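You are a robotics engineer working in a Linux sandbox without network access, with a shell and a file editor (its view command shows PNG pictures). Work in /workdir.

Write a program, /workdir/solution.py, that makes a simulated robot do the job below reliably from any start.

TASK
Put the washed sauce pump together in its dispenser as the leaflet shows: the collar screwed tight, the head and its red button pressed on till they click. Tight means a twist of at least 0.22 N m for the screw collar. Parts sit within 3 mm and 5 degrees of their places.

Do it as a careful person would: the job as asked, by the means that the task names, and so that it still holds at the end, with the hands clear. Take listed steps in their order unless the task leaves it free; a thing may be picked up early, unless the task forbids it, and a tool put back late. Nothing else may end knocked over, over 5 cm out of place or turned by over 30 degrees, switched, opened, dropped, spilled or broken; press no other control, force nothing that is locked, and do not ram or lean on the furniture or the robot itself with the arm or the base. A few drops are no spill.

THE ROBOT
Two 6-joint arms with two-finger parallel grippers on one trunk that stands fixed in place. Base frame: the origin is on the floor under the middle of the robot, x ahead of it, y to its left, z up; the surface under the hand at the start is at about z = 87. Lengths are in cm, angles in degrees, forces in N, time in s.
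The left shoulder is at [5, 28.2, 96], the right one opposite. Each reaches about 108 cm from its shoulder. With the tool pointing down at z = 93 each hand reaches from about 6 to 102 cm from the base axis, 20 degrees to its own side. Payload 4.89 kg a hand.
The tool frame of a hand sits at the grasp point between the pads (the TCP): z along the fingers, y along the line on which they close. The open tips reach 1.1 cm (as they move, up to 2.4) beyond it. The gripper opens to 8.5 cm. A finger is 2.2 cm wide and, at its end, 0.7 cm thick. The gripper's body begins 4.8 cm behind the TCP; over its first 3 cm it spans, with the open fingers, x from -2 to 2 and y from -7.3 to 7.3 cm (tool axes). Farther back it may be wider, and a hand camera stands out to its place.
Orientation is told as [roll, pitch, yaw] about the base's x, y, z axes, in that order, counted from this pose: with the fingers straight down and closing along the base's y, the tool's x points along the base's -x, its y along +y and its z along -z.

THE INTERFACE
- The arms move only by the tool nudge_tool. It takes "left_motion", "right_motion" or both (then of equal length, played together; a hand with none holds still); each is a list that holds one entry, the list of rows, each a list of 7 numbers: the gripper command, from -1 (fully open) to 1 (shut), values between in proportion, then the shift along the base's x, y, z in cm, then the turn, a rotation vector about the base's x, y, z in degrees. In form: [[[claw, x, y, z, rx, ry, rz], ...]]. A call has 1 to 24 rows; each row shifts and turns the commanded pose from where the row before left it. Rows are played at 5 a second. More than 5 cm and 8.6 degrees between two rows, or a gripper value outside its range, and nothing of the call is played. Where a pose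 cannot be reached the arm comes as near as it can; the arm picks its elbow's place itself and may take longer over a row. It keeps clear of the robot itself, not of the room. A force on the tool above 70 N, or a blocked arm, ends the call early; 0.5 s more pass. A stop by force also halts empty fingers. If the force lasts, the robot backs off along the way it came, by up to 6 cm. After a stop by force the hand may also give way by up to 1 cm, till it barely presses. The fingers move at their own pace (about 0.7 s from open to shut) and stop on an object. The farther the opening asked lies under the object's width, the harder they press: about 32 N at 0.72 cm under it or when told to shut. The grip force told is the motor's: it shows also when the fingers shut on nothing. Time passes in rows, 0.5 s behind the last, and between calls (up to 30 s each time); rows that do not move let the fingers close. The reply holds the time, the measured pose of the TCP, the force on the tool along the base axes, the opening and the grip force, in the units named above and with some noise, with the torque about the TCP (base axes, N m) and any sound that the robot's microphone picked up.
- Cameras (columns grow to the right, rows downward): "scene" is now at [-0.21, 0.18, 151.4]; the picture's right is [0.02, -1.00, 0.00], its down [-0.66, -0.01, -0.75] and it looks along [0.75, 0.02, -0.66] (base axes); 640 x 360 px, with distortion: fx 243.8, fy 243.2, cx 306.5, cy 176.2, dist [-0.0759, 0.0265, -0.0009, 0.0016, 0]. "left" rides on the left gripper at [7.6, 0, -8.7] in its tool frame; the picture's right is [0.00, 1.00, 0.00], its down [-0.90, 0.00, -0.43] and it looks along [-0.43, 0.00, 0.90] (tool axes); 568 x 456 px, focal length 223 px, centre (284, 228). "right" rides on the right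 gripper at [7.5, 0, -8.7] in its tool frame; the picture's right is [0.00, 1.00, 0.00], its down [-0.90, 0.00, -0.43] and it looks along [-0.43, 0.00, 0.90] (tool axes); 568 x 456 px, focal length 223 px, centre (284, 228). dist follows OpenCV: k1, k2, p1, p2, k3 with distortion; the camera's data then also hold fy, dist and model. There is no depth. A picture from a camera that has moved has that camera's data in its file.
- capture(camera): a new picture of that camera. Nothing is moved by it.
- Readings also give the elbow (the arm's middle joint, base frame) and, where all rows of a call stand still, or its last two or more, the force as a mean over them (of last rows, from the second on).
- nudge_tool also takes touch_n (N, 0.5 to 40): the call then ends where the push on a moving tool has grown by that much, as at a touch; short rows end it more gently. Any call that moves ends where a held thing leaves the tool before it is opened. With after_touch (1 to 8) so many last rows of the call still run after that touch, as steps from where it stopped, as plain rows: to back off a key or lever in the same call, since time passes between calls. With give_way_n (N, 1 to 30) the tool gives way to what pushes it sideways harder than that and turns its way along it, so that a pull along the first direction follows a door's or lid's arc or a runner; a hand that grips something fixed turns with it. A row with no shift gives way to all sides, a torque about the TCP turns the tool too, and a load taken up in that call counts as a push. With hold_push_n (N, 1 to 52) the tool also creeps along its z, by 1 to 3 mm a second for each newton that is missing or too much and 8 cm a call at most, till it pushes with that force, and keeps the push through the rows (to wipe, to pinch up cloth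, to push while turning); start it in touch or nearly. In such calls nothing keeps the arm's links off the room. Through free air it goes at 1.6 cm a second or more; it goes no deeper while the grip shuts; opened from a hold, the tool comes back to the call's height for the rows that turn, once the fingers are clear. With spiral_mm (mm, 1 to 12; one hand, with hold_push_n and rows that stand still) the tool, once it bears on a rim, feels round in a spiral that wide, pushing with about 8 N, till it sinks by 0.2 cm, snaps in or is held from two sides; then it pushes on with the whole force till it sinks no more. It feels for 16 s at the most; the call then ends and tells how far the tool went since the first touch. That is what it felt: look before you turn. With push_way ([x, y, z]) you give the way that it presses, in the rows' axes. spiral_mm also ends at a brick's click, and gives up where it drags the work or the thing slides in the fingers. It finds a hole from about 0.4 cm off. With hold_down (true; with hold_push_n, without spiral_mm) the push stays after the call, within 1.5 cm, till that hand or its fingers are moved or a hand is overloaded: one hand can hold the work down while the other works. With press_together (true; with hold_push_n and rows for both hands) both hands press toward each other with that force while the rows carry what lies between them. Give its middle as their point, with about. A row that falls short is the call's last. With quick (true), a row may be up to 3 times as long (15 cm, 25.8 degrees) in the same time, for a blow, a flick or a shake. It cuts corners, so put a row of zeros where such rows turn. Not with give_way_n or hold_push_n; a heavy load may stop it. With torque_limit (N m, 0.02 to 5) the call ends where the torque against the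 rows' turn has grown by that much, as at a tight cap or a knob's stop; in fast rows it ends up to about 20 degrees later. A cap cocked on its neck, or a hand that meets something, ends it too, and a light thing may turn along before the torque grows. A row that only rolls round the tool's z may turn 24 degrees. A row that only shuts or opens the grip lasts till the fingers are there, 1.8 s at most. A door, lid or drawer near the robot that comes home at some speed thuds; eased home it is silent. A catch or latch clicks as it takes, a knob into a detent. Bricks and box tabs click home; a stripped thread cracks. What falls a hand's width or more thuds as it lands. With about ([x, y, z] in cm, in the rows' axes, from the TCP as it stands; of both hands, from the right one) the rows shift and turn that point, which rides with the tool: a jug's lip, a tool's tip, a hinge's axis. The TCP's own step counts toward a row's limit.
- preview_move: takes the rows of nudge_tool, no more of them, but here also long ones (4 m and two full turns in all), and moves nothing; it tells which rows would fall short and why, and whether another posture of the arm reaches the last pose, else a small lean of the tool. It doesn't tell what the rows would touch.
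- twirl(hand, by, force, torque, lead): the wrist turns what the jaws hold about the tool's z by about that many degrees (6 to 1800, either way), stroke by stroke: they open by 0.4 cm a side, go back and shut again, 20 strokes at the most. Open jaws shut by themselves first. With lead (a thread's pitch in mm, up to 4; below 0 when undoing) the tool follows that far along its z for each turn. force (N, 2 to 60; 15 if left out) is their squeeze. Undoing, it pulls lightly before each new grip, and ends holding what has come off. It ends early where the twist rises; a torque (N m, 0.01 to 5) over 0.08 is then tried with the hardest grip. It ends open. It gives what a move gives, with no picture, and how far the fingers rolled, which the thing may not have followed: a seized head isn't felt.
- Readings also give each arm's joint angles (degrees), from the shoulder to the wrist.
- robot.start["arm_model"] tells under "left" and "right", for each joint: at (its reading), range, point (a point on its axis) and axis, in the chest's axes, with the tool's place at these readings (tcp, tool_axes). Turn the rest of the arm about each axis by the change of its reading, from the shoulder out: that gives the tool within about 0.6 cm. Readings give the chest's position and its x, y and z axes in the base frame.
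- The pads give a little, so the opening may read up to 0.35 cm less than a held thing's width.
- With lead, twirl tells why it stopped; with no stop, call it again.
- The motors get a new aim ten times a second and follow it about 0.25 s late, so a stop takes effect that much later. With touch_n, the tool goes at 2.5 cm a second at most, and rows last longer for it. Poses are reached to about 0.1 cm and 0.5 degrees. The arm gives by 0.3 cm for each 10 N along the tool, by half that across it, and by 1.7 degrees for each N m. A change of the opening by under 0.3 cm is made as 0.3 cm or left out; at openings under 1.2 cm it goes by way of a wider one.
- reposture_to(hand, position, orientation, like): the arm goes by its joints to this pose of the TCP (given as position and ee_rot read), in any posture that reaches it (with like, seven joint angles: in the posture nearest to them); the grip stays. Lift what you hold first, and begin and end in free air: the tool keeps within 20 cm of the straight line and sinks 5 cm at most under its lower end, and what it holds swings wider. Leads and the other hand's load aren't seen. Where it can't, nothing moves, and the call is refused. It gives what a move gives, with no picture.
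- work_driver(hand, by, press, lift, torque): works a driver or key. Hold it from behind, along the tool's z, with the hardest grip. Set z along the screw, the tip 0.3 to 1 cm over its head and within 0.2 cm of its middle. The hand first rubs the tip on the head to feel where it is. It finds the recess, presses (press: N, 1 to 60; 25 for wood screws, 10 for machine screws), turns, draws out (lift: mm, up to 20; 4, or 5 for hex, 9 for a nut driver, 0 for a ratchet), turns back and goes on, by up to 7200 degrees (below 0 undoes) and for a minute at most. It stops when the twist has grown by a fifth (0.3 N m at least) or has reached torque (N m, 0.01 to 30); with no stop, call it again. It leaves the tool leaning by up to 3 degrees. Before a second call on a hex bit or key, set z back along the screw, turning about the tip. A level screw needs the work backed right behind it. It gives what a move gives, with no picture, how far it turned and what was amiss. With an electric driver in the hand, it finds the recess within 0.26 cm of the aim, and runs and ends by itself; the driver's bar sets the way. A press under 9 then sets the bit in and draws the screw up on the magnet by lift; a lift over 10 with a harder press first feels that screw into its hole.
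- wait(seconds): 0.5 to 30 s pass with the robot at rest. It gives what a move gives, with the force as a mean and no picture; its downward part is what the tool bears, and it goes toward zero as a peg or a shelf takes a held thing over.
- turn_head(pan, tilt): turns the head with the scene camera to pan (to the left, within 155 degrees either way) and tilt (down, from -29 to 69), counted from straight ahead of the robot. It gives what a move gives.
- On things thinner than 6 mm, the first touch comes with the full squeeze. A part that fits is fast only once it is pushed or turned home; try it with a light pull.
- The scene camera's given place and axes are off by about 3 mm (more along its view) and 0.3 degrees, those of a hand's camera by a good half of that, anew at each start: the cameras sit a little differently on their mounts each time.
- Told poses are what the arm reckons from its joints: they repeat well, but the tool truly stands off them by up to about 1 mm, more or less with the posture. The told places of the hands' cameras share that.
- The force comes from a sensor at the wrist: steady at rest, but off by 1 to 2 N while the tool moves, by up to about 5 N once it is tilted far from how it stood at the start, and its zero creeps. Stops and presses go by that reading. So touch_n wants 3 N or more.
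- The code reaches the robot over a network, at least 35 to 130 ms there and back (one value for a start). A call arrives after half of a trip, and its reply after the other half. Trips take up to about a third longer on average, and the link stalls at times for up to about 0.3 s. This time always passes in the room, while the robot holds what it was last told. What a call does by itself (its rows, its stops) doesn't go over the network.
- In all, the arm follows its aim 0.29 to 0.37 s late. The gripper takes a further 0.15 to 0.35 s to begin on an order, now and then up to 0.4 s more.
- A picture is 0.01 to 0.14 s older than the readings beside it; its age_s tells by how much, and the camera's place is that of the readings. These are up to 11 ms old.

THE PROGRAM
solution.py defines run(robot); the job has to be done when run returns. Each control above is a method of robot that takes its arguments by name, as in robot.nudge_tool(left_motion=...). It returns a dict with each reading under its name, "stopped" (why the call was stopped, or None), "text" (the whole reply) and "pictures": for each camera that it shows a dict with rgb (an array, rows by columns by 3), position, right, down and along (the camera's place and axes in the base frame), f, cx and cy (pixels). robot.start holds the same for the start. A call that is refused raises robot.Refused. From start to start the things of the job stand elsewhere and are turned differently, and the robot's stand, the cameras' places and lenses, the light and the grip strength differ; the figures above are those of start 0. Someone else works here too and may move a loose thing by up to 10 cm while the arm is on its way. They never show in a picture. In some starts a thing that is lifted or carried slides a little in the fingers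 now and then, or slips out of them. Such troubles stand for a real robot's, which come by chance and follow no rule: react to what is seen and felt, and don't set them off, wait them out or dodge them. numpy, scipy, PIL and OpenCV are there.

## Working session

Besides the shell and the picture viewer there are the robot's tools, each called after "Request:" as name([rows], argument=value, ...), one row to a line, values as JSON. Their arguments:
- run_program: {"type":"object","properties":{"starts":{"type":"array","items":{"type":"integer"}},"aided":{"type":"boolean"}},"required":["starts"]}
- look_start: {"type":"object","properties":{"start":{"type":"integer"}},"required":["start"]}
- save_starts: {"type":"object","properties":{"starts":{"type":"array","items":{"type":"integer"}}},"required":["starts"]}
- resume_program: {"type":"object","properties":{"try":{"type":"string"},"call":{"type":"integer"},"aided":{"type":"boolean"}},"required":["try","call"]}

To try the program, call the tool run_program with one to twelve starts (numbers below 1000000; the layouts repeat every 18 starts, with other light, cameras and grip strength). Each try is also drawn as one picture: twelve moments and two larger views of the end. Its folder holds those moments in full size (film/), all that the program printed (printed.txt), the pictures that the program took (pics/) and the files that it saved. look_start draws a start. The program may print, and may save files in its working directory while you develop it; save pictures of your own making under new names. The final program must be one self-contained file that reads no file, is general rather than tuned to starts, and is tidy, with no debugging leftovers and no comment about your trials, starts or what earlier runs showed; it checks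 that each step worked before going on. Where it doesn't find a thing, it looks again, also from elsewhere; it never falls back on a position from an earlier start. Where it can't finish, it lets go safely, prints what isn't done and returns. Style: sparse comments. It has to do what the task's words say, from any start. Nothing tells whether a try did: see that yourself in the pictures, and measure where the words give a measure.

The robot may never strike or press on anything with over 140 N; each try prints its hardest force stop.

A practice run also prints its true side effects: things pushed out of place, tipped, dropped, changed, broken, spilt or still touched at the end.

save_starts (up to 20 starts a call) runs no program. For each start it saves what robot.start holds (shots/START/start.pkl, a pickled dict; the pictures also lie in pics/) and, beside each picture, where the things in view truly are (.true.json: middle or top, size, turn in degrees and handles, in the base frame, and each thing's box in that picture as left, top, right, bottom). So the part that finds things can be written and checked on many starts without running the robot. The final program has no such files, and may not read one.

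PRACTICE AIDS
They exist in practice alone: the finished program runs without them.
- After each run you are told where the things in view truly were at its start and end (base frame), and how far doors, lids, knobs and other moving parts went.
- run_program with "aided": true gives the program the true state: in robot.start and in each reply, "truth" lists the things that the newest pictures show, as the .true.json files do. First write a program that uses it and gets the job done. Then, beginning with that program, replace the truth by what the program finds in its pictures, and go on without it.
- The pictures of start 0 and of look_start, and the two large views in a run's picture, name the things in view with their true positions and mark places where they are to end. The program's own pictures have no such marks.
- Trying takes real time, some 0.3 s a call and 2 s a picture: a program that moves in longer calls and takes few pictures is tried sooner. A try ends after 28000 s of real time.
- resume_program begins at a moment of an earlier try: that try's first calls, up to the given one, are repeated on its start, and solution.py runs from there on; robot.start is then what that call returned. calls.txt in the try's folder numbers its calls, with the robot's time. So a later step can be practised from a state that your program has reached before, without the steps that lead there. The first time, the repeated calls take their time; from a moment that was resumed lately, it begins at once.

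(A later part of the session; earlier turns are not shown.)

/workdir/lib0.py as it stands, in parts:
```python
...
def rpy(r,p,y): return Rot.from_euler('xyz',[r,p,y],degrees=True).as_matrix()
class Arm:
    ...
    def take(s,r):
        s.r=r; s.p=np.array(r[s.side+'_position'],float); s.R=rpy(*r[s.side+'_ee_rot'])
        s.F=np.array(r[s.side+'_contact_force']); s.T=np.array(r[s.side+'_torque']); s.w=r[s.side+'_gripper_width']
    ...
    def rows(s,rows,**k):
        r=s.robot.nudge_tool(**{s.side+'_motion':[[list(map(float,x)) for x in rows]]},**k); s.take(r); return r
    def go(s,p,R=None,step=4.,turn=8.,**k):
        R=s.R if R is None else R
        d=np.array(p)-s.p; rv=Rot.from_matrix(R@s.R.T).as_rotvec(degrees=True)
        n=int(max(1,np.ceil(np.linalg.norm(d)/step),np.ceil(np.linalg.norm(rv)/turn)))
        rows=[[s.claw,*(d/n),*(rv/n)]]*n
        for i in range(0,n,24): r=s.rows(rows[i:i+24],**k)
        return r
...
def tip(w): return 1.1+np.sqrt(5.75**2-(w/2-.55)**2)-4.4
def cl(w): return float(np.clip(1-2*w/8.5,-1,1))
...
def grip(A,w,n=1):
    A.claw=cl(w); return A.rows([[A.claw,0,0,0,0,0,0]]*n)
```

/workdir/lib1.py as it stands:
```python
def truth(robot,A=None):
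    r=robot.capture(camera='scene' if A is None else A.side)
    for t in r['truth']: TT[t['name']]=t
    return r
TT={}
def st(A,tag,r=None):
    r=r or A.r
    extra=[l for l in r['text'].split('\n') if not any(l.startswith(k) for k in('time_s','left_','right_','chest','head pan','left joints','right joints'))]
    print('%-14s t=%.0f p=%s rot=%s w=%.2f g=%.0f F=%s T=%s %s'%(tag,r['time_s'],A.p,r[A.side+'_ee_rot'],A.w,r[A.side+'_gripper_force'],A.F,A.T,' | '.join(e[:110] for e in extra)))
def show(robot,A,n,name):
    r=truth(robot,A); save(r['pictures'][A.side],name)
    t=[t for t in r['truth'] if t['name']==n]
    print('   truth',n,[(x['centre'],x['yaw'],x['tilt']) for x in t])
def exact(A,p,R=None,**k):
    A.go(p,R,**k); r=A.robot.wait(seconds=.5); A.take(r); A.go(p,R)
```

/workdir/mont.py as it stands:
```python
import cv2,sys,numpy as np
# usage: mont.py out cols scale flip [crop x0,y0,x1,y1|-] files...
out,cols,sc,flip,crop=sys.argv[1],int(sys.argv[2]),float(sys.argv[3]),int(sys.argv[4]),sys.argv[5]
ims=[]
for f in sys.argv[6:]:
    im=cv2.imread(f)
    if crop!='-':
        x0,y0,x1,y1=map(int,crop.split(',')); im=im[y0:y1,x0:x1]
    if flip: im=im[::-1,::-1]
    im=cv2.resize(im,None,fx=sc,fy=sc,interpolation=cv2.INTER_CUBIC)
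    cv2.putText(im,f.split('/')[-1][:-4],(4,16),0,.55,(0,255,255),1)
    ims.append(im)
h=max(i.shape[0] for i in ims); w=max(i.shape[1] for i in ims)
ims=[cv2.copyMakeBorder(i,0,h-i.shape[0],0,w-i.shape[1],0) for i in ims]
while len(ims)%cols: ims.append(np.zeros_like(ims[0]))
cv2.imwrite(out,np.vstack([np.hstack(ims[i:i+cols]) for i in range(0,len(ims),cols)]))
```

```bash
cd /workdir; R=runs/008_start2; grep -v truth $R/printed.txt | head -8| cut -c1-250; python3 mont.py v/b.png 4 3 1 214,170,354,290 $R/g{0,1,2,3,4,5,6,7}.png;  python3 mont.py v/a.png 4 3 1 214,180,354,300 $R/h{0,1,2,3,4,5,6,7}.png; python3 -c "
import cv2,numpy as np
cv2.imwrite('v/b.png',np.vstack([cv2.imread('v/b.png'),cv2.imread('v/a.png')]))"
```

```text
obs            t=7 p=[46.51  5.48 93.  ] rot=[0.0, -45.1, -0.3] w=8.50 g=0 F=[1.7 0.  1.6] T=[-0.05  0.36  0.  ] 
88.9 4.7       t=17 p=[56.54  5.5  91.07] rot=[-0.4, 0.1, 0.0] w=4.72 g=0 F=[-0.5  0.1 -1. ] T=[-0.02 -0.07  0.01] 
88.9 4.35      t=20 p=[56.54  5.51 91.12] rot=[-0.3, 0.0, 0.0] w=4.38 g=0 F=[-0.2  0.3  0.5] T=[ 0.09 -0.02  0.02] 
88.9 4         t=23 p=[56.56  5.52 91.24] rot=[-0.2, 0.0, 0.0] w=4.09 g=1 F=[-0.3  0.1  2. ] T=[0.19 0.01 0.02] 
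88.9 3.6       t=25 p=[56.56  5.54 91.29] rot=[0.0, 0.0, 0.0] w=3.60 g=1 F=[-0.4  1.5  3.3] T=[0.11 0.02 0.01] 
88.9 3         t=28 p=[56.55  5.54 91.34] rot=[0.1, 0.0, 0.0] w=3.04 g=2 F=[-0.8  1.5  5.6] T=[0.06 0.05 0.04] 
up             t=31 p=[56.52  5.51 92.58] rot=[0.0, 0.0, 0.0] w=3.01 g=0 F=[-0.1  0.5 -1. ] T=[-0.06 -0.02  0.01] 
88.75 4.7      t=44 p=[56.55  5.49 90.89] rot=[0.0, 0.0, 0.0] w=4.72 g=0 F=[-0.1  0.1 -0.4] T=[-0.01 -0.01  0.02] 
```

View /workdir/v/b.png

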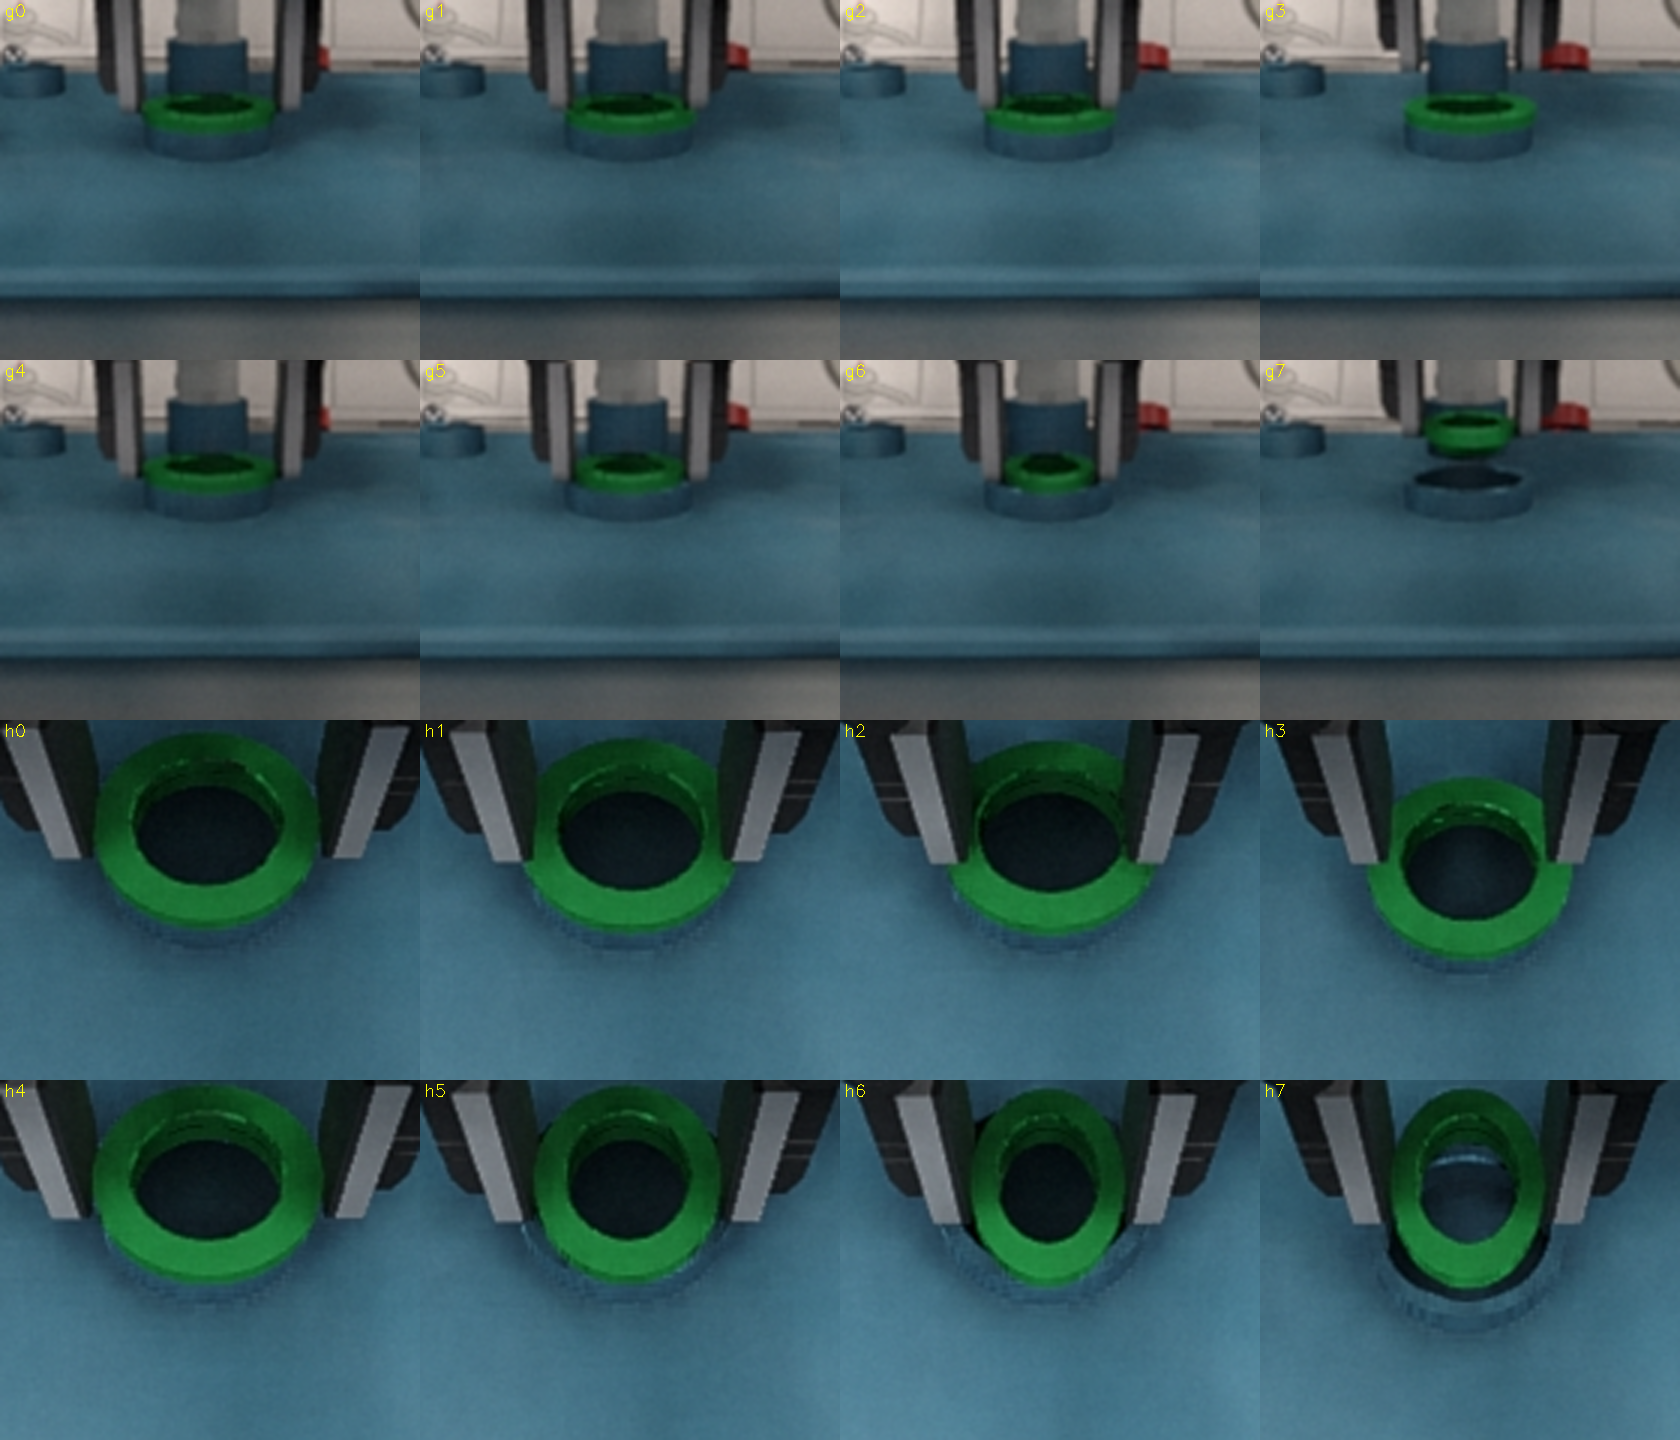

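```bash
cd /workdir; cat > exp_common.py <<'E'
def setup(robot):
    global L,R,d
    L=Arm(robot,'left'); R=Arm(robot,'right')
    for t in robot.start['truth']: TT[t['name']]=t
    if 'sauce dispenser' not in TT: truth(robot)
    d=np.array(TT['sauce dispenser']['centre'])
    for A in (L,R): A.claw=cl(A.w)
def step(A,n,dia,zt,zplace,yaw=0,sq=.5,c=None,op=1.4,H=114):
    robot=A.robot
    c=np.array(TT[n]['centre']) if c is None else c
    s=n.split()[1]
    grip(A,dia+op); z=zt+tip(dia)
    A.go([A.p[0],A.p[1],H]); A.go([c[0],c[1],H],rpy(0,0,yaw)); A.go([c[0],c[1],z+2]); exact(A,[c[0],c[1],z],rpy(0,0,yaw),step=.5)
    grip(A,dia-sq); st(A,s+' grip'); show(robot,A,n,s+'_grip')
    A.go([c[0],c[1],z+3],step=.5); A.go([c[0],c[1],H]); st(A,s+' up'); show(robot,A,n,s+'_up')
    return zplace+tip(dia)
def put(A,n,dia,zp,h,f=4,off=(0,0),op=1.2,H=114,release=True,R=None):
    robot=A.robot; x,y=d[0]+off[0],d[1]+off[1]
    s=n.split()[1]; A.go([x,y,H],R)
    exact(A,[x,y,zp+h],R); show(robot,A,n,s+'_hover')
    A.go([x,y,zp-.3],step=.3,touch_n=f); st(A,s+' down'); print('   expect',zp); show(robot,A,n,s+'_down')
    if release:
        grip(A,dia+op); A.go([x,y,H],step=2); A.go([d[0]+3,d[1],H]); show(robot,A,n,s+'_done')
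E
cat lib0.py lib1.py exp_common.py > solution.py; cat >> solution.py <<'E'
def run(robot):
    setup(robot)
    R.go([45,-35,120])
    c=np.array(TT['neck gasket']['centre'])+[0,1.575,0]
    zp=step(L,'neck gasket',1.25,88.75,99.05,sq=.4,c=c,op=.8); put(L,'neck gasket',1.25,zp,1.2,off=(0,1.575),op=.7)
    zp=step(L,'pump barrel',3.3,96.7,99.9); put(L,'pump barrel',3.3,zp,9.3)
    zp=step(L,'valve ball',1.6,88.2,101.1); put(L,'valve ball',1.6,zp,1.5)
    zp=step(L,'return spring',2.1,90.9,101.1); put(L,'return spring',2.1,zp,3.8)
    L.go([45,35,120])
    zp=step(R,'pump plunger',1.2,95,104.7); put(R,'pump plunger',1.2,zp,4.8)
    zp=step(R,'guide bush',3.15,88.6,100.9); put(R,'guide bush',3.15,zp,7.2)
    zp=step(R,'screw collar',5.5,90.6,100.5,H=117); put(R,'screw collar',5.5,zp,9.8,H=117,release=False)
E
```

```text
(no output)
```

Request:
run_program(starts=[9], aided=true)

```text
start 9: the program ran to its end; ended at 203 s after 162 calls; force stops 0; side effects: pump collar is still touched; picture: runs/009_start9/film.png
truly, at the start (base frame, cm): neck gasket middle [56.5, 20.5, 88.7], turned -90.0 degrees; pump barrel middle [65.0, 20.5, 92.7], turned -90.0 degrees; valve ball middle [61.0, 29.7, 88.6], turned -9.0 degrees; return spring middle [69.7, 17.8, 90.0], turned 6.0 degrees; pump plunger middle [65.0, -9.5, 92.5], turned -90.0 degrees; guide bush middle [69.8, 2.0, 88.7], turned -91.0 degrees; portion ring middle [62.5, -29.2, 87.6], turned -136.0 degrees; screw collar middle [58.2, -16.1, 90.1], turned -161.0 degrees; pump head middle [47.9, -10.9, 89.3], turned 84.0 degrees; push button middle [48.9, 17.1, 88.5], turned 158.0 degrees; sauce dispenser middle [56.0, 4.5, 93.4], turned -90.0 degrees; striped glass cloth middle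 [86.6, 44.8, 120.9], its own corners [[96.2, 48.3, 118.6], [91.8, 34.4, 119.2], [91.7, 35.2, 121.6], [73.7, 55.9, 122.2]], 25% lying open; sanitiser spray trigger middle [76.8, -28.7, 109.5], turned to -0.0 degrees (shut 0.0, open 20.0); sauce pump parts board middle [59.0, 4.5, 88.6], turned -90.0 degrees; sauce pump leaflet middle [84.5, 14.7, 100.3], turned -87.0 degrees
truly, at the end (base frame, cm): neck gasket middle [56.0, 4.5, 99.0], turned -90.0 degrees; pump barrel middle [56.0, 4.5, 95.9], turned -90.0 degrees; return spring middle [56.1, 4.5, 95.5], turned 23.0 degrees; pump plunger middle [56.1, 4.5, 102.5], turned -90.0 degrees; guide bush middle [56.0, 4.5, 100.9], turned -91.0 degrees; portion ring middle [62.5, -29.2, 87.6], turned -136.0 degrees; screw collar middle [56.0, 4.5, 100.9], turned -161.0 degrees; pump head middle [47.9, -10.9, 89.3], turned 84.0 degrees; push button middle [48.9, 17.1, 88.5], turned 158.0 degrees; sauce dispenser middle [56.0, 4.5, 93.4], turned -90.0 degrees; sauce pump parts board middle [59.0, 4.5, 88.6], turned -90.0 degrees; sauce pump leaflet middle [84.5, 14.7, 100.3], turned -87.0 degrees; steel scourer middle [85.0, -12.5, 89.1]; striped glass cloth middle [86.6, 44.8, 120.9], its own corners [[96.2, 48.3, 118.6], [91.8, 34.4, 119.2], [91.7, 35.2, 121.6], [73.7, 55.9, 122.2]], 25% lying open; sanitiser spray middle [80.0, -30.5, 100.5], turned -30.0 degrees
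truly, parts that move: sanitiser spray trigger turns from 0 (shut) to 20 (open) degrees: -0 at the start, -0 to -0 on the way, -0 at the end; detergent pump head slides from 0 (shut) to 18 (open) mm: -0 at the start, -0 to -0 on the way, -0 at the end
t=108 p=[ 55.96   4.49 103.23] rot=[-0.4, -0.3, 0.0] w=2.08 g=25 F=[ 0.  -0.4  2.8] T=[ 0.1  -0.02  0.02] 
   expect 103.52821961869479
   truth return spring [([56.0, 4.5, 100.0], 6.0, 0)]
   truth return spring [([56.0, 4.5, 95.5], 24.0, 0)]
plunger grip   t=128 p=[64.97 -9.48 97.47] rot=[0.0, -0.1, 0.0] w=1.22 g=22 F=[-0.1 -0.6  0.6] T=[ 0.06 -0.01  0.02] 
   truth pump plunger [([65.0, -9.5, 92.5], -90.0, 0)]
plunger up     t=131 p=[ 65.02  -9.5  113.92] rot=[0.0, -0.1, 0.0] w=1.22 g=22 F=[ 0.1 -0.2 -0.6] T=[0.04 0.   0.01] 
   truth pump plunger [([65.0, -9.5, 109.0], -90.0, 0)]
   truth pump plunger [([56.0, 4.5, 107.0], -90.0, 0)]
plunger down   t=140 p=[ 56.08   4.56 107.47] rot=[0.0, -0.1, 0.0] w=1.22 g=22 F=[0.  0.  1.2] T=[ 0.01 -0.03  0.01] stopped in row 18 (right hand): the force on the tool changed by as much as was asked; the commanded pose now 
   expect 107.14978260458602
   truth pump plunger [([56.1, 4.5, 102.5], -90.0, 0)]
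   truth pump plunger [([56.1, 4.5, 102.5], -90.0, 0)]
bush grip      t=155 p=[69.85  2.01 90.93] rot=[0.1, 0.4, 0.0] w=3.20 g=23 F=[-0.5 -0.5  0.8] T=[ 0.1  -0.07  0.  ] 
   truth guide bush [([69.8, 2.0, 88.7], -91.0, 0)]
bush up        t=159 p=[ 69.75   1.98 114.02] rot=[0.0, 0.4, 0.0] w=3.20 g=23 F=[ 0.  -0.5 -0.4] T=[ 0.07 -0.02  0.01] 
   truth guide bush [([69.7, 2.0, 111.8], -91.0, 0)]
   truth guide bush [([55.9, 4.5, 108.2], -91.0, 0)]
bush down      t=170 p=[ 56.06   4.52 103.1 ] rot=[0.1, 0.4, 0.0] w=3.20 g=23 F=[-0.7  0.3  1.2] T=[-0.03 -0.07  0.02] stopped in row 2 (right hand): the force on the tool changed by as much as was asked; the commanded pose now l
   expect 103.2579037637627
   truth guide bush [([56.0, 4.5, 100.9], -91.0, 0)]
   truth guide bush [([56.0, 4.5, 100.9], -91.0, 0)]
collar grip    t=187 p=[ 58.18 -16.13  92.64] rot=[-0.1, -0.1, 0.0] w=5.47 g=22 F=[ 0.3 -0.3  0.7] T=[0.03 0.03 0.02] 
   truth screw collar [([58.2, -16.1, 90.1], -161.0, 0)]
collar up      t=190 p=[ 58.23 -16.15 117.  ] rot=[-0.1, 0.0, 0.0] w=5.47 g=22 F=[-0.4 -0.5 -0.2] T=[ 0.06 -0.06  0.  ] 
   truth screw collar [([58.2, -16.2, 114.4], -161.0, 0)]
   truth screw collar [([56.0, 4.4, 109.8], -161.0, 0)]
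collar down    t=203 p=[ 56.     4.5  103.51] rot=[-0.1, -0.1, 0.0] w=5.47 g=22 F=[-0.7 -0.7  0.8] T=[ 0.06 -0.02  0.02] stopped in row 7 (right hand): the force on the tool changed by as much as was asked; the commanded pose now l
   expect 102.51248529409729
   truth screw collar [([56.0, 4.5, 100.9], -161.0, 0)]
```

```bash
cd /workdir; grep -v truth runs/009_start9/printed.txt | head -12| cut -c1-200;cat lib0.py lib1.py exp_common.py > solution.py; cat >> solution.py <<'E'
def run(robot):
    setup(robot)
    for i in range(6):
        r=robot.twirl(hand='right',by=300,force=20,torque=0.3,lead=3); R.take(r); st(R,'twirl')
        print([ (k,v) for k,v in r.items() if k not in('text','truth','pictures') and not k.startswith(('left','right','chest','head'))])
        show(robot,R,'screw collar','tw%d'%i); print('    ',[(n,TT[n]['centre'],TT[n]['yaw']) for n in ('sauce dispenser','pump plunger') if n in TT])
        if r['stopped']: break
E
```

```text
gasket grip    t=12 p=[56.55 22.11 91.23] rot=[0.0, 0.4, -0.4] w=1.15 g=16 F=[-0.4  1.1  3.1] T=[ 0.06 -0.01  0.01] 
gasket up      t=16 p=[ 56.55  22.12 114.05] rot=[0.0, 0.2, -0.4] w=1.15 g=15 F=[ 0.1 -0.4 -0.2] T=[0.05 0.   0.  ] 
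gasket down    t=23 p=[ 56.     6.04 101.55] rot=[0.2, 0.0, -0.4] w=1.15 g=16 F=[-0.1  0.2  1.2] T=[-0.02 -0.02  0.01] stopped in row 6 (left hand): the force on the tool changed by as much as was ask
   expect 101.49951084875921
barrel grip    t=38 p=[65.04 20.55 99.08] rot=[-0.4, 0.1, 0.0] w=3.26 g=25 F=[-0.2  0.   0.8] T=[-0.02 -0.03  0.02] 
barrel up      t=42 p=[ 65.04  20.5  113.99] rot=[-0.4, 0.1, 0.0] w=3.26 g=25 F=[-0.2 -0.1 -0.3] T=[ 0.01 -0.03  0.  ] 
barrel down    t=54 p=[ 56.     4.46 102.26] rot=[-0.4, 0.1, 0.0] w=3.26 g=25 F=[0.  0.1 1. ] T=[-0.02 -0.01  0.01] stopped in row 9 (left hand): the force on the tool changed by as much as was asked;
   expect 102.24380191006028
ball grip      t=70 p=[60.95 29.67 90.62] rot=[-0.1, -0.4, 0.0] w=1.60 g=21 F=[-0.2  0.5  0.8] T=[-0.05 -0.05  0.  ] 
ball up        t=74 p=[ 61.01  29.67 113.99] rot=[-0.1, -0.3, 0.0] w=1.60 g=22 F=[-0.2 -0.1  0.2] T=[ 0.01 -0.03  0.  ] 
ball down      t=81 p=[ 55.97   4.51 103.24] rot=[0.2, -0.4, 0.0] w=1.60 g=21 F=[-0.1 -0.1  1.5] T=[-0.02 -0.05  0.02] 
   expect 103.54456264653803
```

Request:
resume_program(try="009_start9", call=162, aided=true)

```text
start 9: the program ran to its end; ended at 308 s after 8 calls; force stops 0; side effects: none; picture: runs/010_start9/film.png
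truly, at the start (base frame, cm): neck gasket middle [56.5, 20.5, 88.7], turned -90.0 degrees; pump barrel middle [65.0, 20.5, 92.7], turned -90.0 degrees; valve ball middle [61.0, 29.7, 88.6], turned -9.0 degrees; return spring middle [69.7, 17.8, 90.0], turned 6.0 degrees; pump plunger middle [65.0, -9.5, 92.5], turned -90.0 degrees; guide bush middle [69.8, 2.0, 88.7], turned -91.0 degrees; portion ring middle [62.5, -29.2, 87.6], turned -136.0 degrees; screw collar middle [58.2, -16.1, 90.1], turned -161.0 degrees; pump head middle [47.9, -10.9, 89.3], turned 84.0 degrees; push button middle [48.9, 17.1, 88.5], turned 158.0 degrees; sauce dispenser middle [56.0, 4.5, 93.4], turned -90.0 degrees; striped glass cloth middle [86.6, 44.8, 120.9], its own corners [[96.2, 48.3, 118.6], [91.8, 34.4, 119.2], [91.7, 35.2, 121.6], [73.7, 55.9, 122.2]], 25% lying open; sanitiser spray trigger middle [76.8, -28.7, 109.5], turned to -0.0 degrees (shut 0.0, open 20.0); sauce pump parts board middle [59.0, 4.5, 88.6], turned -90.0 degrees; sauce pump leaflet middle [84.5, 14.7, 100.3], turned -87.0 degrees
truly, at the end (base frame, cm): neck gasket middle [56.0, 4.5, 99.0], turned -95.0 degrees; pump barrel middle [56.0, 4.5, 95.9], turned -96.0 degrees; valve ball middle [56.0, 4.5, 92.2], turned 20.0 degrees; return spring middle [56.1, 4.5, 95.5], turned 18.0 degrees; pump plunger middle [56.1, 4.5, 102.5], turned -95.0 degrees; guide bush middle [56.0, 4.5, 100.9], turned -97.0 degrees; portion ring middle [62.5, -29.2, 87.6], turned -136.0 degrees; screw collar middle [56.0, 4.5, 100.0], turned -178.0 degrees; pump head middle [47.9, -10.9, 89.3], turned 84.0 degrees; push button middle [48.9, 17.1, 88.5], turned 158.0 degrees; sauce dispenser middle [56.0, 4.5, 93.4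], turned -95.0 degrees; sauce pump parts board middle [59.0, 4.5, 88.6], turned -90.0 degrees; sauce pump leaflet middle [84.5, 14.7, 100.3], turned -87.0 degrees; steel scourer middle [85.0, -12.5, 89.1]; striped glass cloth middle [86.6, 44.8, 120.9], its own corners [[96.2, 48.3, 118.6], [91.8, 34.4, 119.2], [91.7, 35.2, 121.6], [73.7, 55.9, 122.2]], 25% lying open; sanitiser spray middle [80.0, -30.5, 100.5], turned -30.0 degrees
truly, parts that move: sanitiser spray trigger turns from 0 (shut) to 20 (open) degrees: -0 at the start, -0 to -0 on the way, -0 at the end; detergent pump head slides from 0 (shut) to 18 (open) mm: -0 at the start, -0 to -0 on the way, -0 at the end
twirl          t=222 p=[ 56.     4.48 103.26] rot=[0.1, -0.2, -119.7] w=6.88 g=0 F=[-0.2 -0.2  1. ] T=[ 0.04 -0.02  0.01] fingers rolled: 300.0 | strokes: 3
[('stopped', None), ('time_s', 222.3), ('fingers rolled', 300.0), ('strokes', 3)]
   truth screw collar [([56.0, 4.5, 100.7], -101.0, 0)]
     [('sauce dispenser', [56.0, 4.5, 93.4], -90.0), ('pump plunger', [56.1, 4.5, 102.5], -90.0)]
twirl          t=251 p=[ 55.98   4.5  103.1 ] rot=[0.2, 0.2, -59.4] w=6.88 g=0 F=[-0.2 -0.7  0.7] T=[ 0.1  -0.03  0.  ] fingers rolled: 300.0 | strokes: 3
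[('stopped', None), ('time_s', 250.7), ('fingers rolled', 300.0), ('strokes', 3)]
   truth screw collar [([56.0, 4.5, 100.4], -41.0, 0)]
     [('sauce dispenser', [56.0, 4.5, 93.4], -90.0), ('pump plunger', [56.1, 4.5, 102.5], -90.0)]
twirl          t=280 p=[ 56.     4.47 102.99] rot=[0.5, -0.1, 0.3] w=6.88 g=0 F=[-0.1 -0.4  0.6] T=[ 0.07 -0.04  0.02] fingers rolled: 300.0 | strokes: 3
[('stopped', None), ('time_s', 279.6), ('fingers rolled', 300.0), ('strokes', 3)]
   truth screw collar [([56.0, 4.5, 100.2], 19.0, 0)]
     [('sauce dispenser', [56.0, 4.5, 93.4], -90.0), ('pump plunger', [56.1, 4.5, 102.5], -90.0)]
twirl          t=308 p=[ 56.02   4.45 102.86] rot=[0.3, -0.5, 34.3] w=6.85 g=0 F=[-0.2 -0.7  0.5] T=[ 0.09 -0.03  0.  ] fingers rolled: 200.0 | strokes: 4 | stopped: the twist at the wrist rose to the torque asked for
[('stopped', 'the twist at the wrist rose to the torque asked for'), ('time_s', 307.6), ('fingers rolled', 200.0), ('strokes', 4)]
   truth screw collar [([56.0, 4.5, 100.0], -178.0, 0)]
     [('sauce dispenser', [56.0, 4.5, 93.4], -95.0), ('pump plunger', [56.1, 4.5, 102.5], -95.0)]
```

```bash
cd /workdir; cat lib0.py lib1.py exp_common.py > solution.py; cat >> solution.py <<'E'
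def run(robot):
    setup(robot)
    def tr(tag):
        r=robot.capture(camera='scene'); T={t['name']:t for t in r['truth']}
        print('   ',tag,[(n,T[n]['centre'],T[n]['yaw']) for n in ('screw collar','sauce dispenser') if n in T])
    # manual strokes
    def turn(deg,dz,**k):
        n=int(np.ceil(abs(deg)/20)); return R.rows([[R.claw,0,0,dz/n,0,0,-deg/n]]*n,**k)
    grip(R,6.6); turn(-120,0); st(R,'back')
    for i in range(4):
        grip(R,5.0); turn(240,-.2,torque_limit=.12); st(R,'fwd'); tr('')
        grip(R,6.6); turn(-240,0); 
    turn(60,0)
    grip(R,0); turn(100,-.08); st(R,'fwd'); tr('')
    for i in range(22):
        R.rows([[R.claw,0,0,0,0,0,-3]]+[[R.claw,0,0,0,0,0,0]]*3); st(R,'s%d'%i)
        if abs(R.T[2])>.1: tr('')
        if abs(R.T[2])>.4: break
E
```

```text
(no output)
```

Request:
resume_program(try="009_start9", call=162, aided=true)

```text
start 9: the program ran to its end; ended at 264 s after 41 calls; force stops 0; side effects: pump collar is still touched; picture: runs/011_start9/film.png
truly, at the start (base frame, cm): neck gasket middle [56.5, 20.5, 88.7], turned -90.0 degrees; pump barrel middle [65.0, 20.5, 92.7], turned -90.0 degrees; valve ball middle [61.0, 29.7, 88.6], turned -9.0 degrees; return spring middle [69.7, 17.8, 90.0], turned 6.0 degrees; pump plunger middle [65.0, -9.5, 92.5], turned -90.0 degrees; guide bush middle [69.8, 2.0, 88.7], turned -91.0 degrees; portion ring middle [62.5, -29.2, 87.6], turned -136.0 degrees; screw collar middle [58.2, -16.1, 90.1], turned -161.0 degrees; pump head middle [47.9, -10.9, 89.3], turned 84.0 degrees; push button middle [48.9, 17.1, 88.5], turned 158.0 degrees; sauce dispenser middle [56.0, 4.5, 93.4], turned -90.0 degrees; striped glass cloth middle [86.6,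 44.8, 120.9], its own corners [[96.2, 48.3, 118.6], [91.8, 34.4, 119.2], [91.7, 35.2, 121.6], [73.7, 55.9, 122.2]], 25% lying open; sanitiser spray trigger middle [76.8, -28.7, 109.5], turned to -0.0 degrees (shut 0.0, open 20.0); sauce pump parts board middle [59.0, 4.5, 88.6], turned -90.0 degrees; sauce pump leaflet middle [84.5, 14.7, 100.3], turned -87.0 degrees
truly, at the end (base frame, cm): pump plunger middle [56.1, 4.5, 102.5], turned -91.0 degrees; guide bush middle [56.0, 4.5, 100.9], turned -93.0 degrees; portion ring middle [62.5, -29.2, 87.6], turned -136.0 degrees; screw collar middle [56.0, 4.5, 100.0], turned -174.0 degrees; pump head middle [47.9, -10.9, 89.3], turned 84.0 degrees; push button middle [48.9, 17.1, 88.5], turned 158.0 degrees; sauce dispenser middle [56.0, 4.5, 93.4], turned -90.0 degrees; sauce pump parts board middle [59.0, 4.5, 88.6], turned -90.0 degrees; sauce pump leaflet middle [84.5, 14.7, 100.3], turned -87.0 degrees; steel scourer middle [85.0, -12.5, 89.1]; striped glass cloth middle [86.6, 44.8, 120.9], its own corners [[96.2, 48.3, 118.6], [91.8, 34.4, 119.2], [91.7, 35.2, 121.6], [73.7, 55.9, 122.2]], 25% lying open; sanitiser spray middle [80.0, -30.5, 100.5], turned -30.0 degrees
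truly, parts that move: sanitiser spray trigger turns from 0 (shut) to 20 (open) degrees: -0 at the start, -0 to -0 on the way, -0 at the end
('screw collar', [56.0, 4.5, 100.5], 79.0), ('sauce dispenser', [56.0, 4.5, 93.4], -90.0)]
fwd            t=229 p=[ 56.01   4.5  102.81] rot=[0.2, -0.2, -120.2] w=5.47 g=25 F=[-0.2  0.3  0.4] T=[-0.03  0.    0.05] 
     [('screw collar', [56.0, 4.5, 100.3], -162.0), ('sauce dispenser', [56.0, 4.5, 93.4], -90.0)]
fwd            t=238 p=[ 56.     4.51 102.6 ] rot=[0.3, 0.0, -120.1] w=5.41 g=22 F=[-0.1  0.2  3.6] T=[ 0.02 -0.09  0.04] 
     [('screw collar', [56.0, 4.5, 100.1], -42.0), ('sauce dispenser', [56.0, 4.5, 93.4], -90.0)]
fwd            t=247 p=[ 55.99   4.49 102.48] rot=[0.0, -0.1, -40.0] w=5.41 g=37 F=[0.  0.  0.5] T=[ 0.03 -0.03  0.  ] 
     [('screw collar', [56.0, 4.5, 100.0], -142.0), ('sauce dispenser', [56.0, 4.5, 93.4], -90.0)]
s0             t=249 p=[ 55.99   4.49 102.48] rot=[0.0, -0.1, -43.1] w=5.41 g=38 F=[-0.6 -0.5  0.7] T=[ 0.08 -0.07  0.03] 
s1             t=250 p=[ 55.99   4.49 102.47] rot=[0.0, -0.1, -45.8] w=5.41 g=38 F=[-0.4  0.   0.7] T=[ 0.02 -0.06  0.01] 
s2             t=252 p=[ 55.99   4.49 102.47] rot=[0.0, -0.1, -49.1] w=5.41 g=38 F=[-0.3 -0.1  1.5] T=[ 0.05 -0.03  0.03] 
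s3             t=253 p=[ 55.99   4.49 102.47] rot=[0.0, -0.1, -51.8] w=5.41 g=38 F=[0.  0.  0.9] T=[ 0.02 -0.03  0.02] 
s4             t=255 p=[ 55.99   4.49 102.47] rot=[0.0, -0.1, -54.9] w=5.41 g=38 F=[-0.4 -0.4  1.1] T=[ 0.08 -0.05  0.04] 
s5             t=256 p=[ 55.99   4.49 102.46] rot=[0.0, -0.1, -58.0] w=5.41 g=38 F=[-0.2 -0.4  0.5] T=[ 0.03 -0.04  0.09] 
s6             t=258 p=[ 55.99   4.49 102.46] rot=[0.0, -0.1, -60.9] w=5.41 g=37 F=[-0.3 -0.2  0.9] T=[ 0.04 -0.04  0.09] 
s7             t=259 p=[ 55.99   4.49 102.46] rot=[0.0, -0.1, -64.0] w=5.41 g=38 F=[-0.6 -0.7  0.3] T=[ 0.1  -0.06  0.12] 
     [('screw collar', [56.0, 4.5, 100.0], -166.0), ('sauce dispenser', [56.0, 4.5, 93.4], -90.0)]
s8             t=261 p=[ 55.99   4.49 102.46] rot=[0.0, -0.1, -66.9] w=5.41 g=38 F=[-0.6  0.4  0.8] T=[-0.04 -0.09  0.17] 
     [('screw collar', [56.0, 4.5, 100.0], -169.0), ('sauce dispenser', [56.0, 4.5, 93.4], -90.0)]
s9             t=262 p=[ 55.99   4.49 102.46] rot=[0.0, -0.1, -69.6] w=5.41 g=38 F=[-0.3 -0.5  0.7] T=[ 0.06 -0.06  0.24] 
     [('screw collar', [56.0, 4.5, 100.0], -171.0), ('sauce dispenser', [56.0, 4.5, 93.4], -90.0)]
s10            t=264 p=[ 56.01   4.48 102.46] rot=[0.0, -0.1, -72.3] w=5.41 g=38 F=[-0.2 -0.5  0.3] T=[ 0.05 -0.04  0.44] 
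     [('screw collar', [56.0, 4.5, 100.0], -174.0), ('sauce dispenser', [56.0, 4.5, 93.4], -90.0)]
```

```bash
cd /workdir; tail -2 runs/011_start9/calls.txt; head -3 runs/011_start9/printed.txt | cut -c1-200; cat lib0.py lib1.py exp_common.py > solution.py; cat >> solution.py <<'E'
def run(robot):
    setup(robot)
    def tr(tag,names):
        r=robot.capture(camera='scene'); T={t['name']:t for t in r['truth']}; TT.update(T)
        print('   ',tag,[(n,T[n]['centre'],T[n]['yaw'],T[n]['tilt']) for n in names if n in T])
    grip(R,6.8); R.go([R.p[0],R.p[1],115]); R.go([55,-25,115],rpy(0,0,0)); tr('',['screw collar'])
    zp=step(R,'portion ring',2.5,87.3,102.6); put(R,'portion ring',2.5,zp,5.5)
    t=TT['pump head']; a=np.radians(t['yaw']); u=np.array([np.cos(a),np.sin(a),0]); c=np.array(t['centre'])-2.65*u
    print(t,c)
    zp=step(R,'pump head',3.4,88.4,106.5,c=c,yaw=t['yaw'],sq=.7,H=116)
    R.go([d[0],d[1],116],rpy(0,0,-90)); exact(R,[d[0],d[1],110.6],rpy(0,0,-90)); show(robot,R,'pump head','hh')
    R.go([d[0],d[1],108],step=.2,touch_n=3); st(R,'touch')
    for i in range(25):
        R.rows([[R.claw,0,0,-.15,0,0,0]]+[[R.claw,0,0,0,0,0,0]]*2); st(R,'p%d'%i)
        if i%3==0: tr('',['pump head','pump plunger'])
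        if R.F[2]>40: break
    R.go(R.p+[0,0,1],step=.3); st(R,'back');  grip(R,5); R.go([d[0],d[1],116]); show(robot,R,'pump head','hd'); R.go([50,-25,118],rpy(0,0,0)); tr('',['pump head','pump plunger','portion ring'])
    zp=step(L,'push button',3.0,88.1,108.3,sq=.7,H=116)
    L.go([d[0],d[1],116]); exact(L,[d[0],d[1],112.4],rpy(0,0,0)); show(robot,L,'push button','bh')
    L.go([d[0],d[1],109],step=.2,touch_n=3); st(L,'touch')
    for i in range(25):
        L.rows([[L.claw,0,0,-.15,0,0,0]]+[[L.claw,0,0,0,0,0,0]]*2); st(L,'p%d'%i)
        if i%3==0: tr('',['push button','pump head','pump plunger'])
        if L.F[2]>35: break
    L.go(L.p+[0,0,1],step=.3); st(L,'back');  grip(L,5); L.go([d[0],d[1],117]); show(robot,L,'push button','bd'); L.go([50,30,118]); tr('',['push button','pump head','pump plunger'])
E
```

```text
202 263.9 s nudge_tool
203 264.0 s capture
back           t=206 p=[ 56.     4.5  103.51] rot=[0.1, -0.2, 120.0] w=6.59 g=0 F=[-0.1 -1.   0.6] T=[ 0.14 -0.03  0.01] 
fwd            t=211 p=[ 55.99   4.49 103.32] rot=[0.1, -0.2, -119.9] w=5.41 g=22 F=[-0.5 -0.4  3.3] T=[ 0.06 -0.05  0.04] 
     [('screw collar', [56.0, 4.5, 100.7], -41.0), ('sauce dispenser', [56.0, 4.5, 93.4], -90.0)]
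```

Request:
resume_program(try="011_start9", call=203, aided=true)

```text
start 9: the program ran to its end; ended at 415 s after 129 calls; force stops 0; side effects: none; picture: runs/012_start9/film.png
truly, at the start (base frame, cm): neck gasket middle [56.5, 20.5, 88.7], turned -90.0 degrees; pump barrel middle [65.0, 20.5, 92.7], turned -90.0 degrees; valve ball middle [61.0, 29.7, 88.6], turned -9.0 degrees; return spring middle [69.7, 17.8, 90.0], turned 6.0 degrees; pump plunger middle [65.0, -9.5, 92.5], turned -90.0 degrees; guide bush middle [69.8, 2.0, 88.7], turned -91.0 degrees; portion ring middle [62.5, -29.2, 87.6], turned -136.0 degrees; screw collar middle [58.2, -16.1, 90.1], turned -161.0 degrees; pump head middle [47.9, -10.9, 89.3], turned 84.0 degrees; push button middle [48.9, 17.1, 88.5], turned 158.0 degrees; sauce dispenser middle [56.0, 4.5, 93.4], turned -90.0 degrees; striped glass cloth middle [86.6, 44.8, 120.9], its own corners [[96.2, 48.3, 118.6], [91.8, 34.4, 119.2], [91.7, 35.2, 121.6], [73.7, 55.9, 122.2]], 25% lying open; sanitiser spray trigger middle [76.8, -28.7, 109.5], turned to -0.0 degrees (shut 0.0, open 20.0); sauce pump parts board middle [59.0, 4.5, 88.6], turned -90.0 degrees; sauce pump leaflet middle [84.5, 14.7, 100.3], turned -87.0 degrees
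truly, at the end (base frame, cm): pump plunger middle [56.1, 4.5, 102.5], turned -91.0 degrees; portion ring middle [56.1, 4.5, 102.9], turned -135.0 degrees; screw collar middle [56.0, 4.5, 100.0], turned -174.0 degrees; pump head middle [56.1, 1.8, 107.5], turned -90.0 degrees; push button middle [56.1, 4.5, 109.0], turned 161.0 degrees; sanitiser spray trigger middle [76.8, -28.7, 109.5], turned to -0.0 degrees (shut 0.0, open 20.0); sanitiser spray middle [80.0, -30.5, 100.5], turned -30.0 degrees; sauce dispenser middle [56.0, 4.5, 93.4], turned -90.0 degrees; striped glass cloth middle [86.6, 44.8, 120.9], its own corners [[96.2, 48.3, 118.6], [91.8, 34.4, 119.2], [91.7, 35.2, 121.6], [73.7, 55.9, 122.2]], 25% lying open; sauce pump parts board middle [59.0, 4.5, 88.6], turned -90.0 degrees; dish cloth middle [61.0, -49.5, 87.1], its own corners [[49.1, -37.7, 87.4], [49.1, -61.4, 87.2], [73.0, -61.4, 87.1], [73.0, -37.6, 87.3]], 100% lying open; sauce pump leaflet middle [84.5, 14.7, 100.3], turned -87.0 degrees
truly, parts that move: sanitiser spray trigger turns from 0 (shut) to 20 (open) degrees: -0 at the start, -0 to -0 on the way, -0 at the end; detergent pump head slides from 0 (shut) to 18 (open) mm: -0 at the start, -0 to -0 on the way, -0 at the end
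] T=[0.07 0.01 0.01] 
p2             t=393 p=[ 56.03   4.43 111.11] rot=[0.3, 0.0, 0.0] w=3.01 g=37 F=[ 0.3 -0.2 10.2] T=[0.04 0.07 0.01] 
p3             t=394 p=[ 56.03   4.44 111.02] rot=[0.3, 0.0, 0.0] w=3.01 g=37 F=[ 0.   0.3 11.8] T=[ 0.01 -0.02  0.  ] heard: snap
     [('push button', [56.0, 4.5, 109.0], 158.0, 1), ('pump head', [56.0, 1.8, 107.5], -91.0, 0), ('pump plunger', [56.0, 4.5, 102.5], -93.0, 0)]
p4             t=396 p=[ 56.04   4.43 111.02] rot=[0.3, -0.1, 0.0] w=3.01 g=37 F=[-0.3  0.  14.5] T=[0.08 0.04 0.  ] 
p5             t=397 p=[ 56.06   4.42 111.01] rot=[0.3, -0.1, 0.0] w=3.01 g=37 F=[-0.2  0.4 18.1] T=[0.03 0.03 0.  ] 
p6             t=398 p=[ 56.04   4.45 111.01] rot=[0.2, -0.2, 0.0] w=3.01 g=37 F=[-0.3  0.2 20.6] T=[ 0.03 -0.01  0.  ] 
     [('push button', [56.0, 4.5, 109.0], 158.0, 1), ('pump head', [56.0, 1.8, 107.5], -91.0, 1), ('pump plunger', [56.1, 4.5, 102.5], -93.0, 0)]
p7             t=400 p=[ 56.11   4.41 110.91] rot=[0.2, -0.4, 0.0] w=3.01 g=37 F=[-0.5  0.2 22.2] T=[ 0.06 -0.07 -0.02] 
p8             t=401 p=[ 56.04   4.42 110.81] rot=[0.2, -0.4, 0.0] w=2.94 g=37 F=[-0.2  0.4 21.5] T=[ 0.01 -0.03 -0.01] 
p9             t=402 p=[ 56.05   4.43 110.67] rot=[0.2, -0.4, 0.0] w=2.94 g=36 F=[ 0.2  0.  23. ] T=[ 0.05 -0.03  0.  ] 
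     [('push button', [56.0, 4.5, 109.0], 161.0, 0), ('pump head', [56.0, 1.8, 107.4], -90.0, 0), ('pump plunger', [56.1, 4.5, 102.4], -92.0, 0)]
p10            t=404 p=[ 56.07   4.46 110.66] rot=[0.1, -0.5, 0.0] w=2.94 g=37 F=[ 0.1 -0.2 25.7] T=[ 0.   -0.02  0.  ] 
p11            t=405 p=[ 56.03   4.43 110.65] rot=[0.1, -0.5, 0.0] w=2.94 g=37 F=[ 0.  -0.2 28. ] T=[ 0.07 -0.04  0.01] 
p12            t=406 p=[ 56.09   4.39 110.63] rot=[0.1, -0.6, 0.0] w=2.94 g=36 F=[-0.2  0.1 31.5] T=[ 0.06 -0.01  0.01] 
     [('push button', [56.1, 4.4, 109.0], 161.0, 0), ('pump head', [56.1, 1.8, 107.4], -90.0, 0), ('pump plunger', [56.1, 4.5, 102.4], -92.0, 0)]
p13            t=408 p=[ 56.06   4.45 110.62] rot=[0.1, -0.6, 0.0] w=2.94 g=37 F=[-0.1 -0.2 34. ] T=[ 0.03 -0.04  0.01] 
p14            t=409 p=[ 56.11   4.42 110.61] rot=[0.1, -0.6, 0.0] w=2.94 g=37 F=[-0.5 -0.2 36.4] T=[ 0.11 -0.02  0.01] 
back           t=410 p=[ 56.04   4.43 110.66] rot=[0.2, -0.4, 0.0] w=2.94 g=37 F=[ 0.1 -0.5 17.5] T=[ 0.05 -0.09  0.  ] 
   truth push button [([56.1, 4.5, 109.0], 161.0, 0)]
     [('push button', [56.1, 4.5, 109.0], 161.0, 0), ('pump head', [56.1, 1.8, 107.5], -90.0, 0), ('pump plunger', [56.1, 4.5, 102.5], -91.0, 0)]
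```

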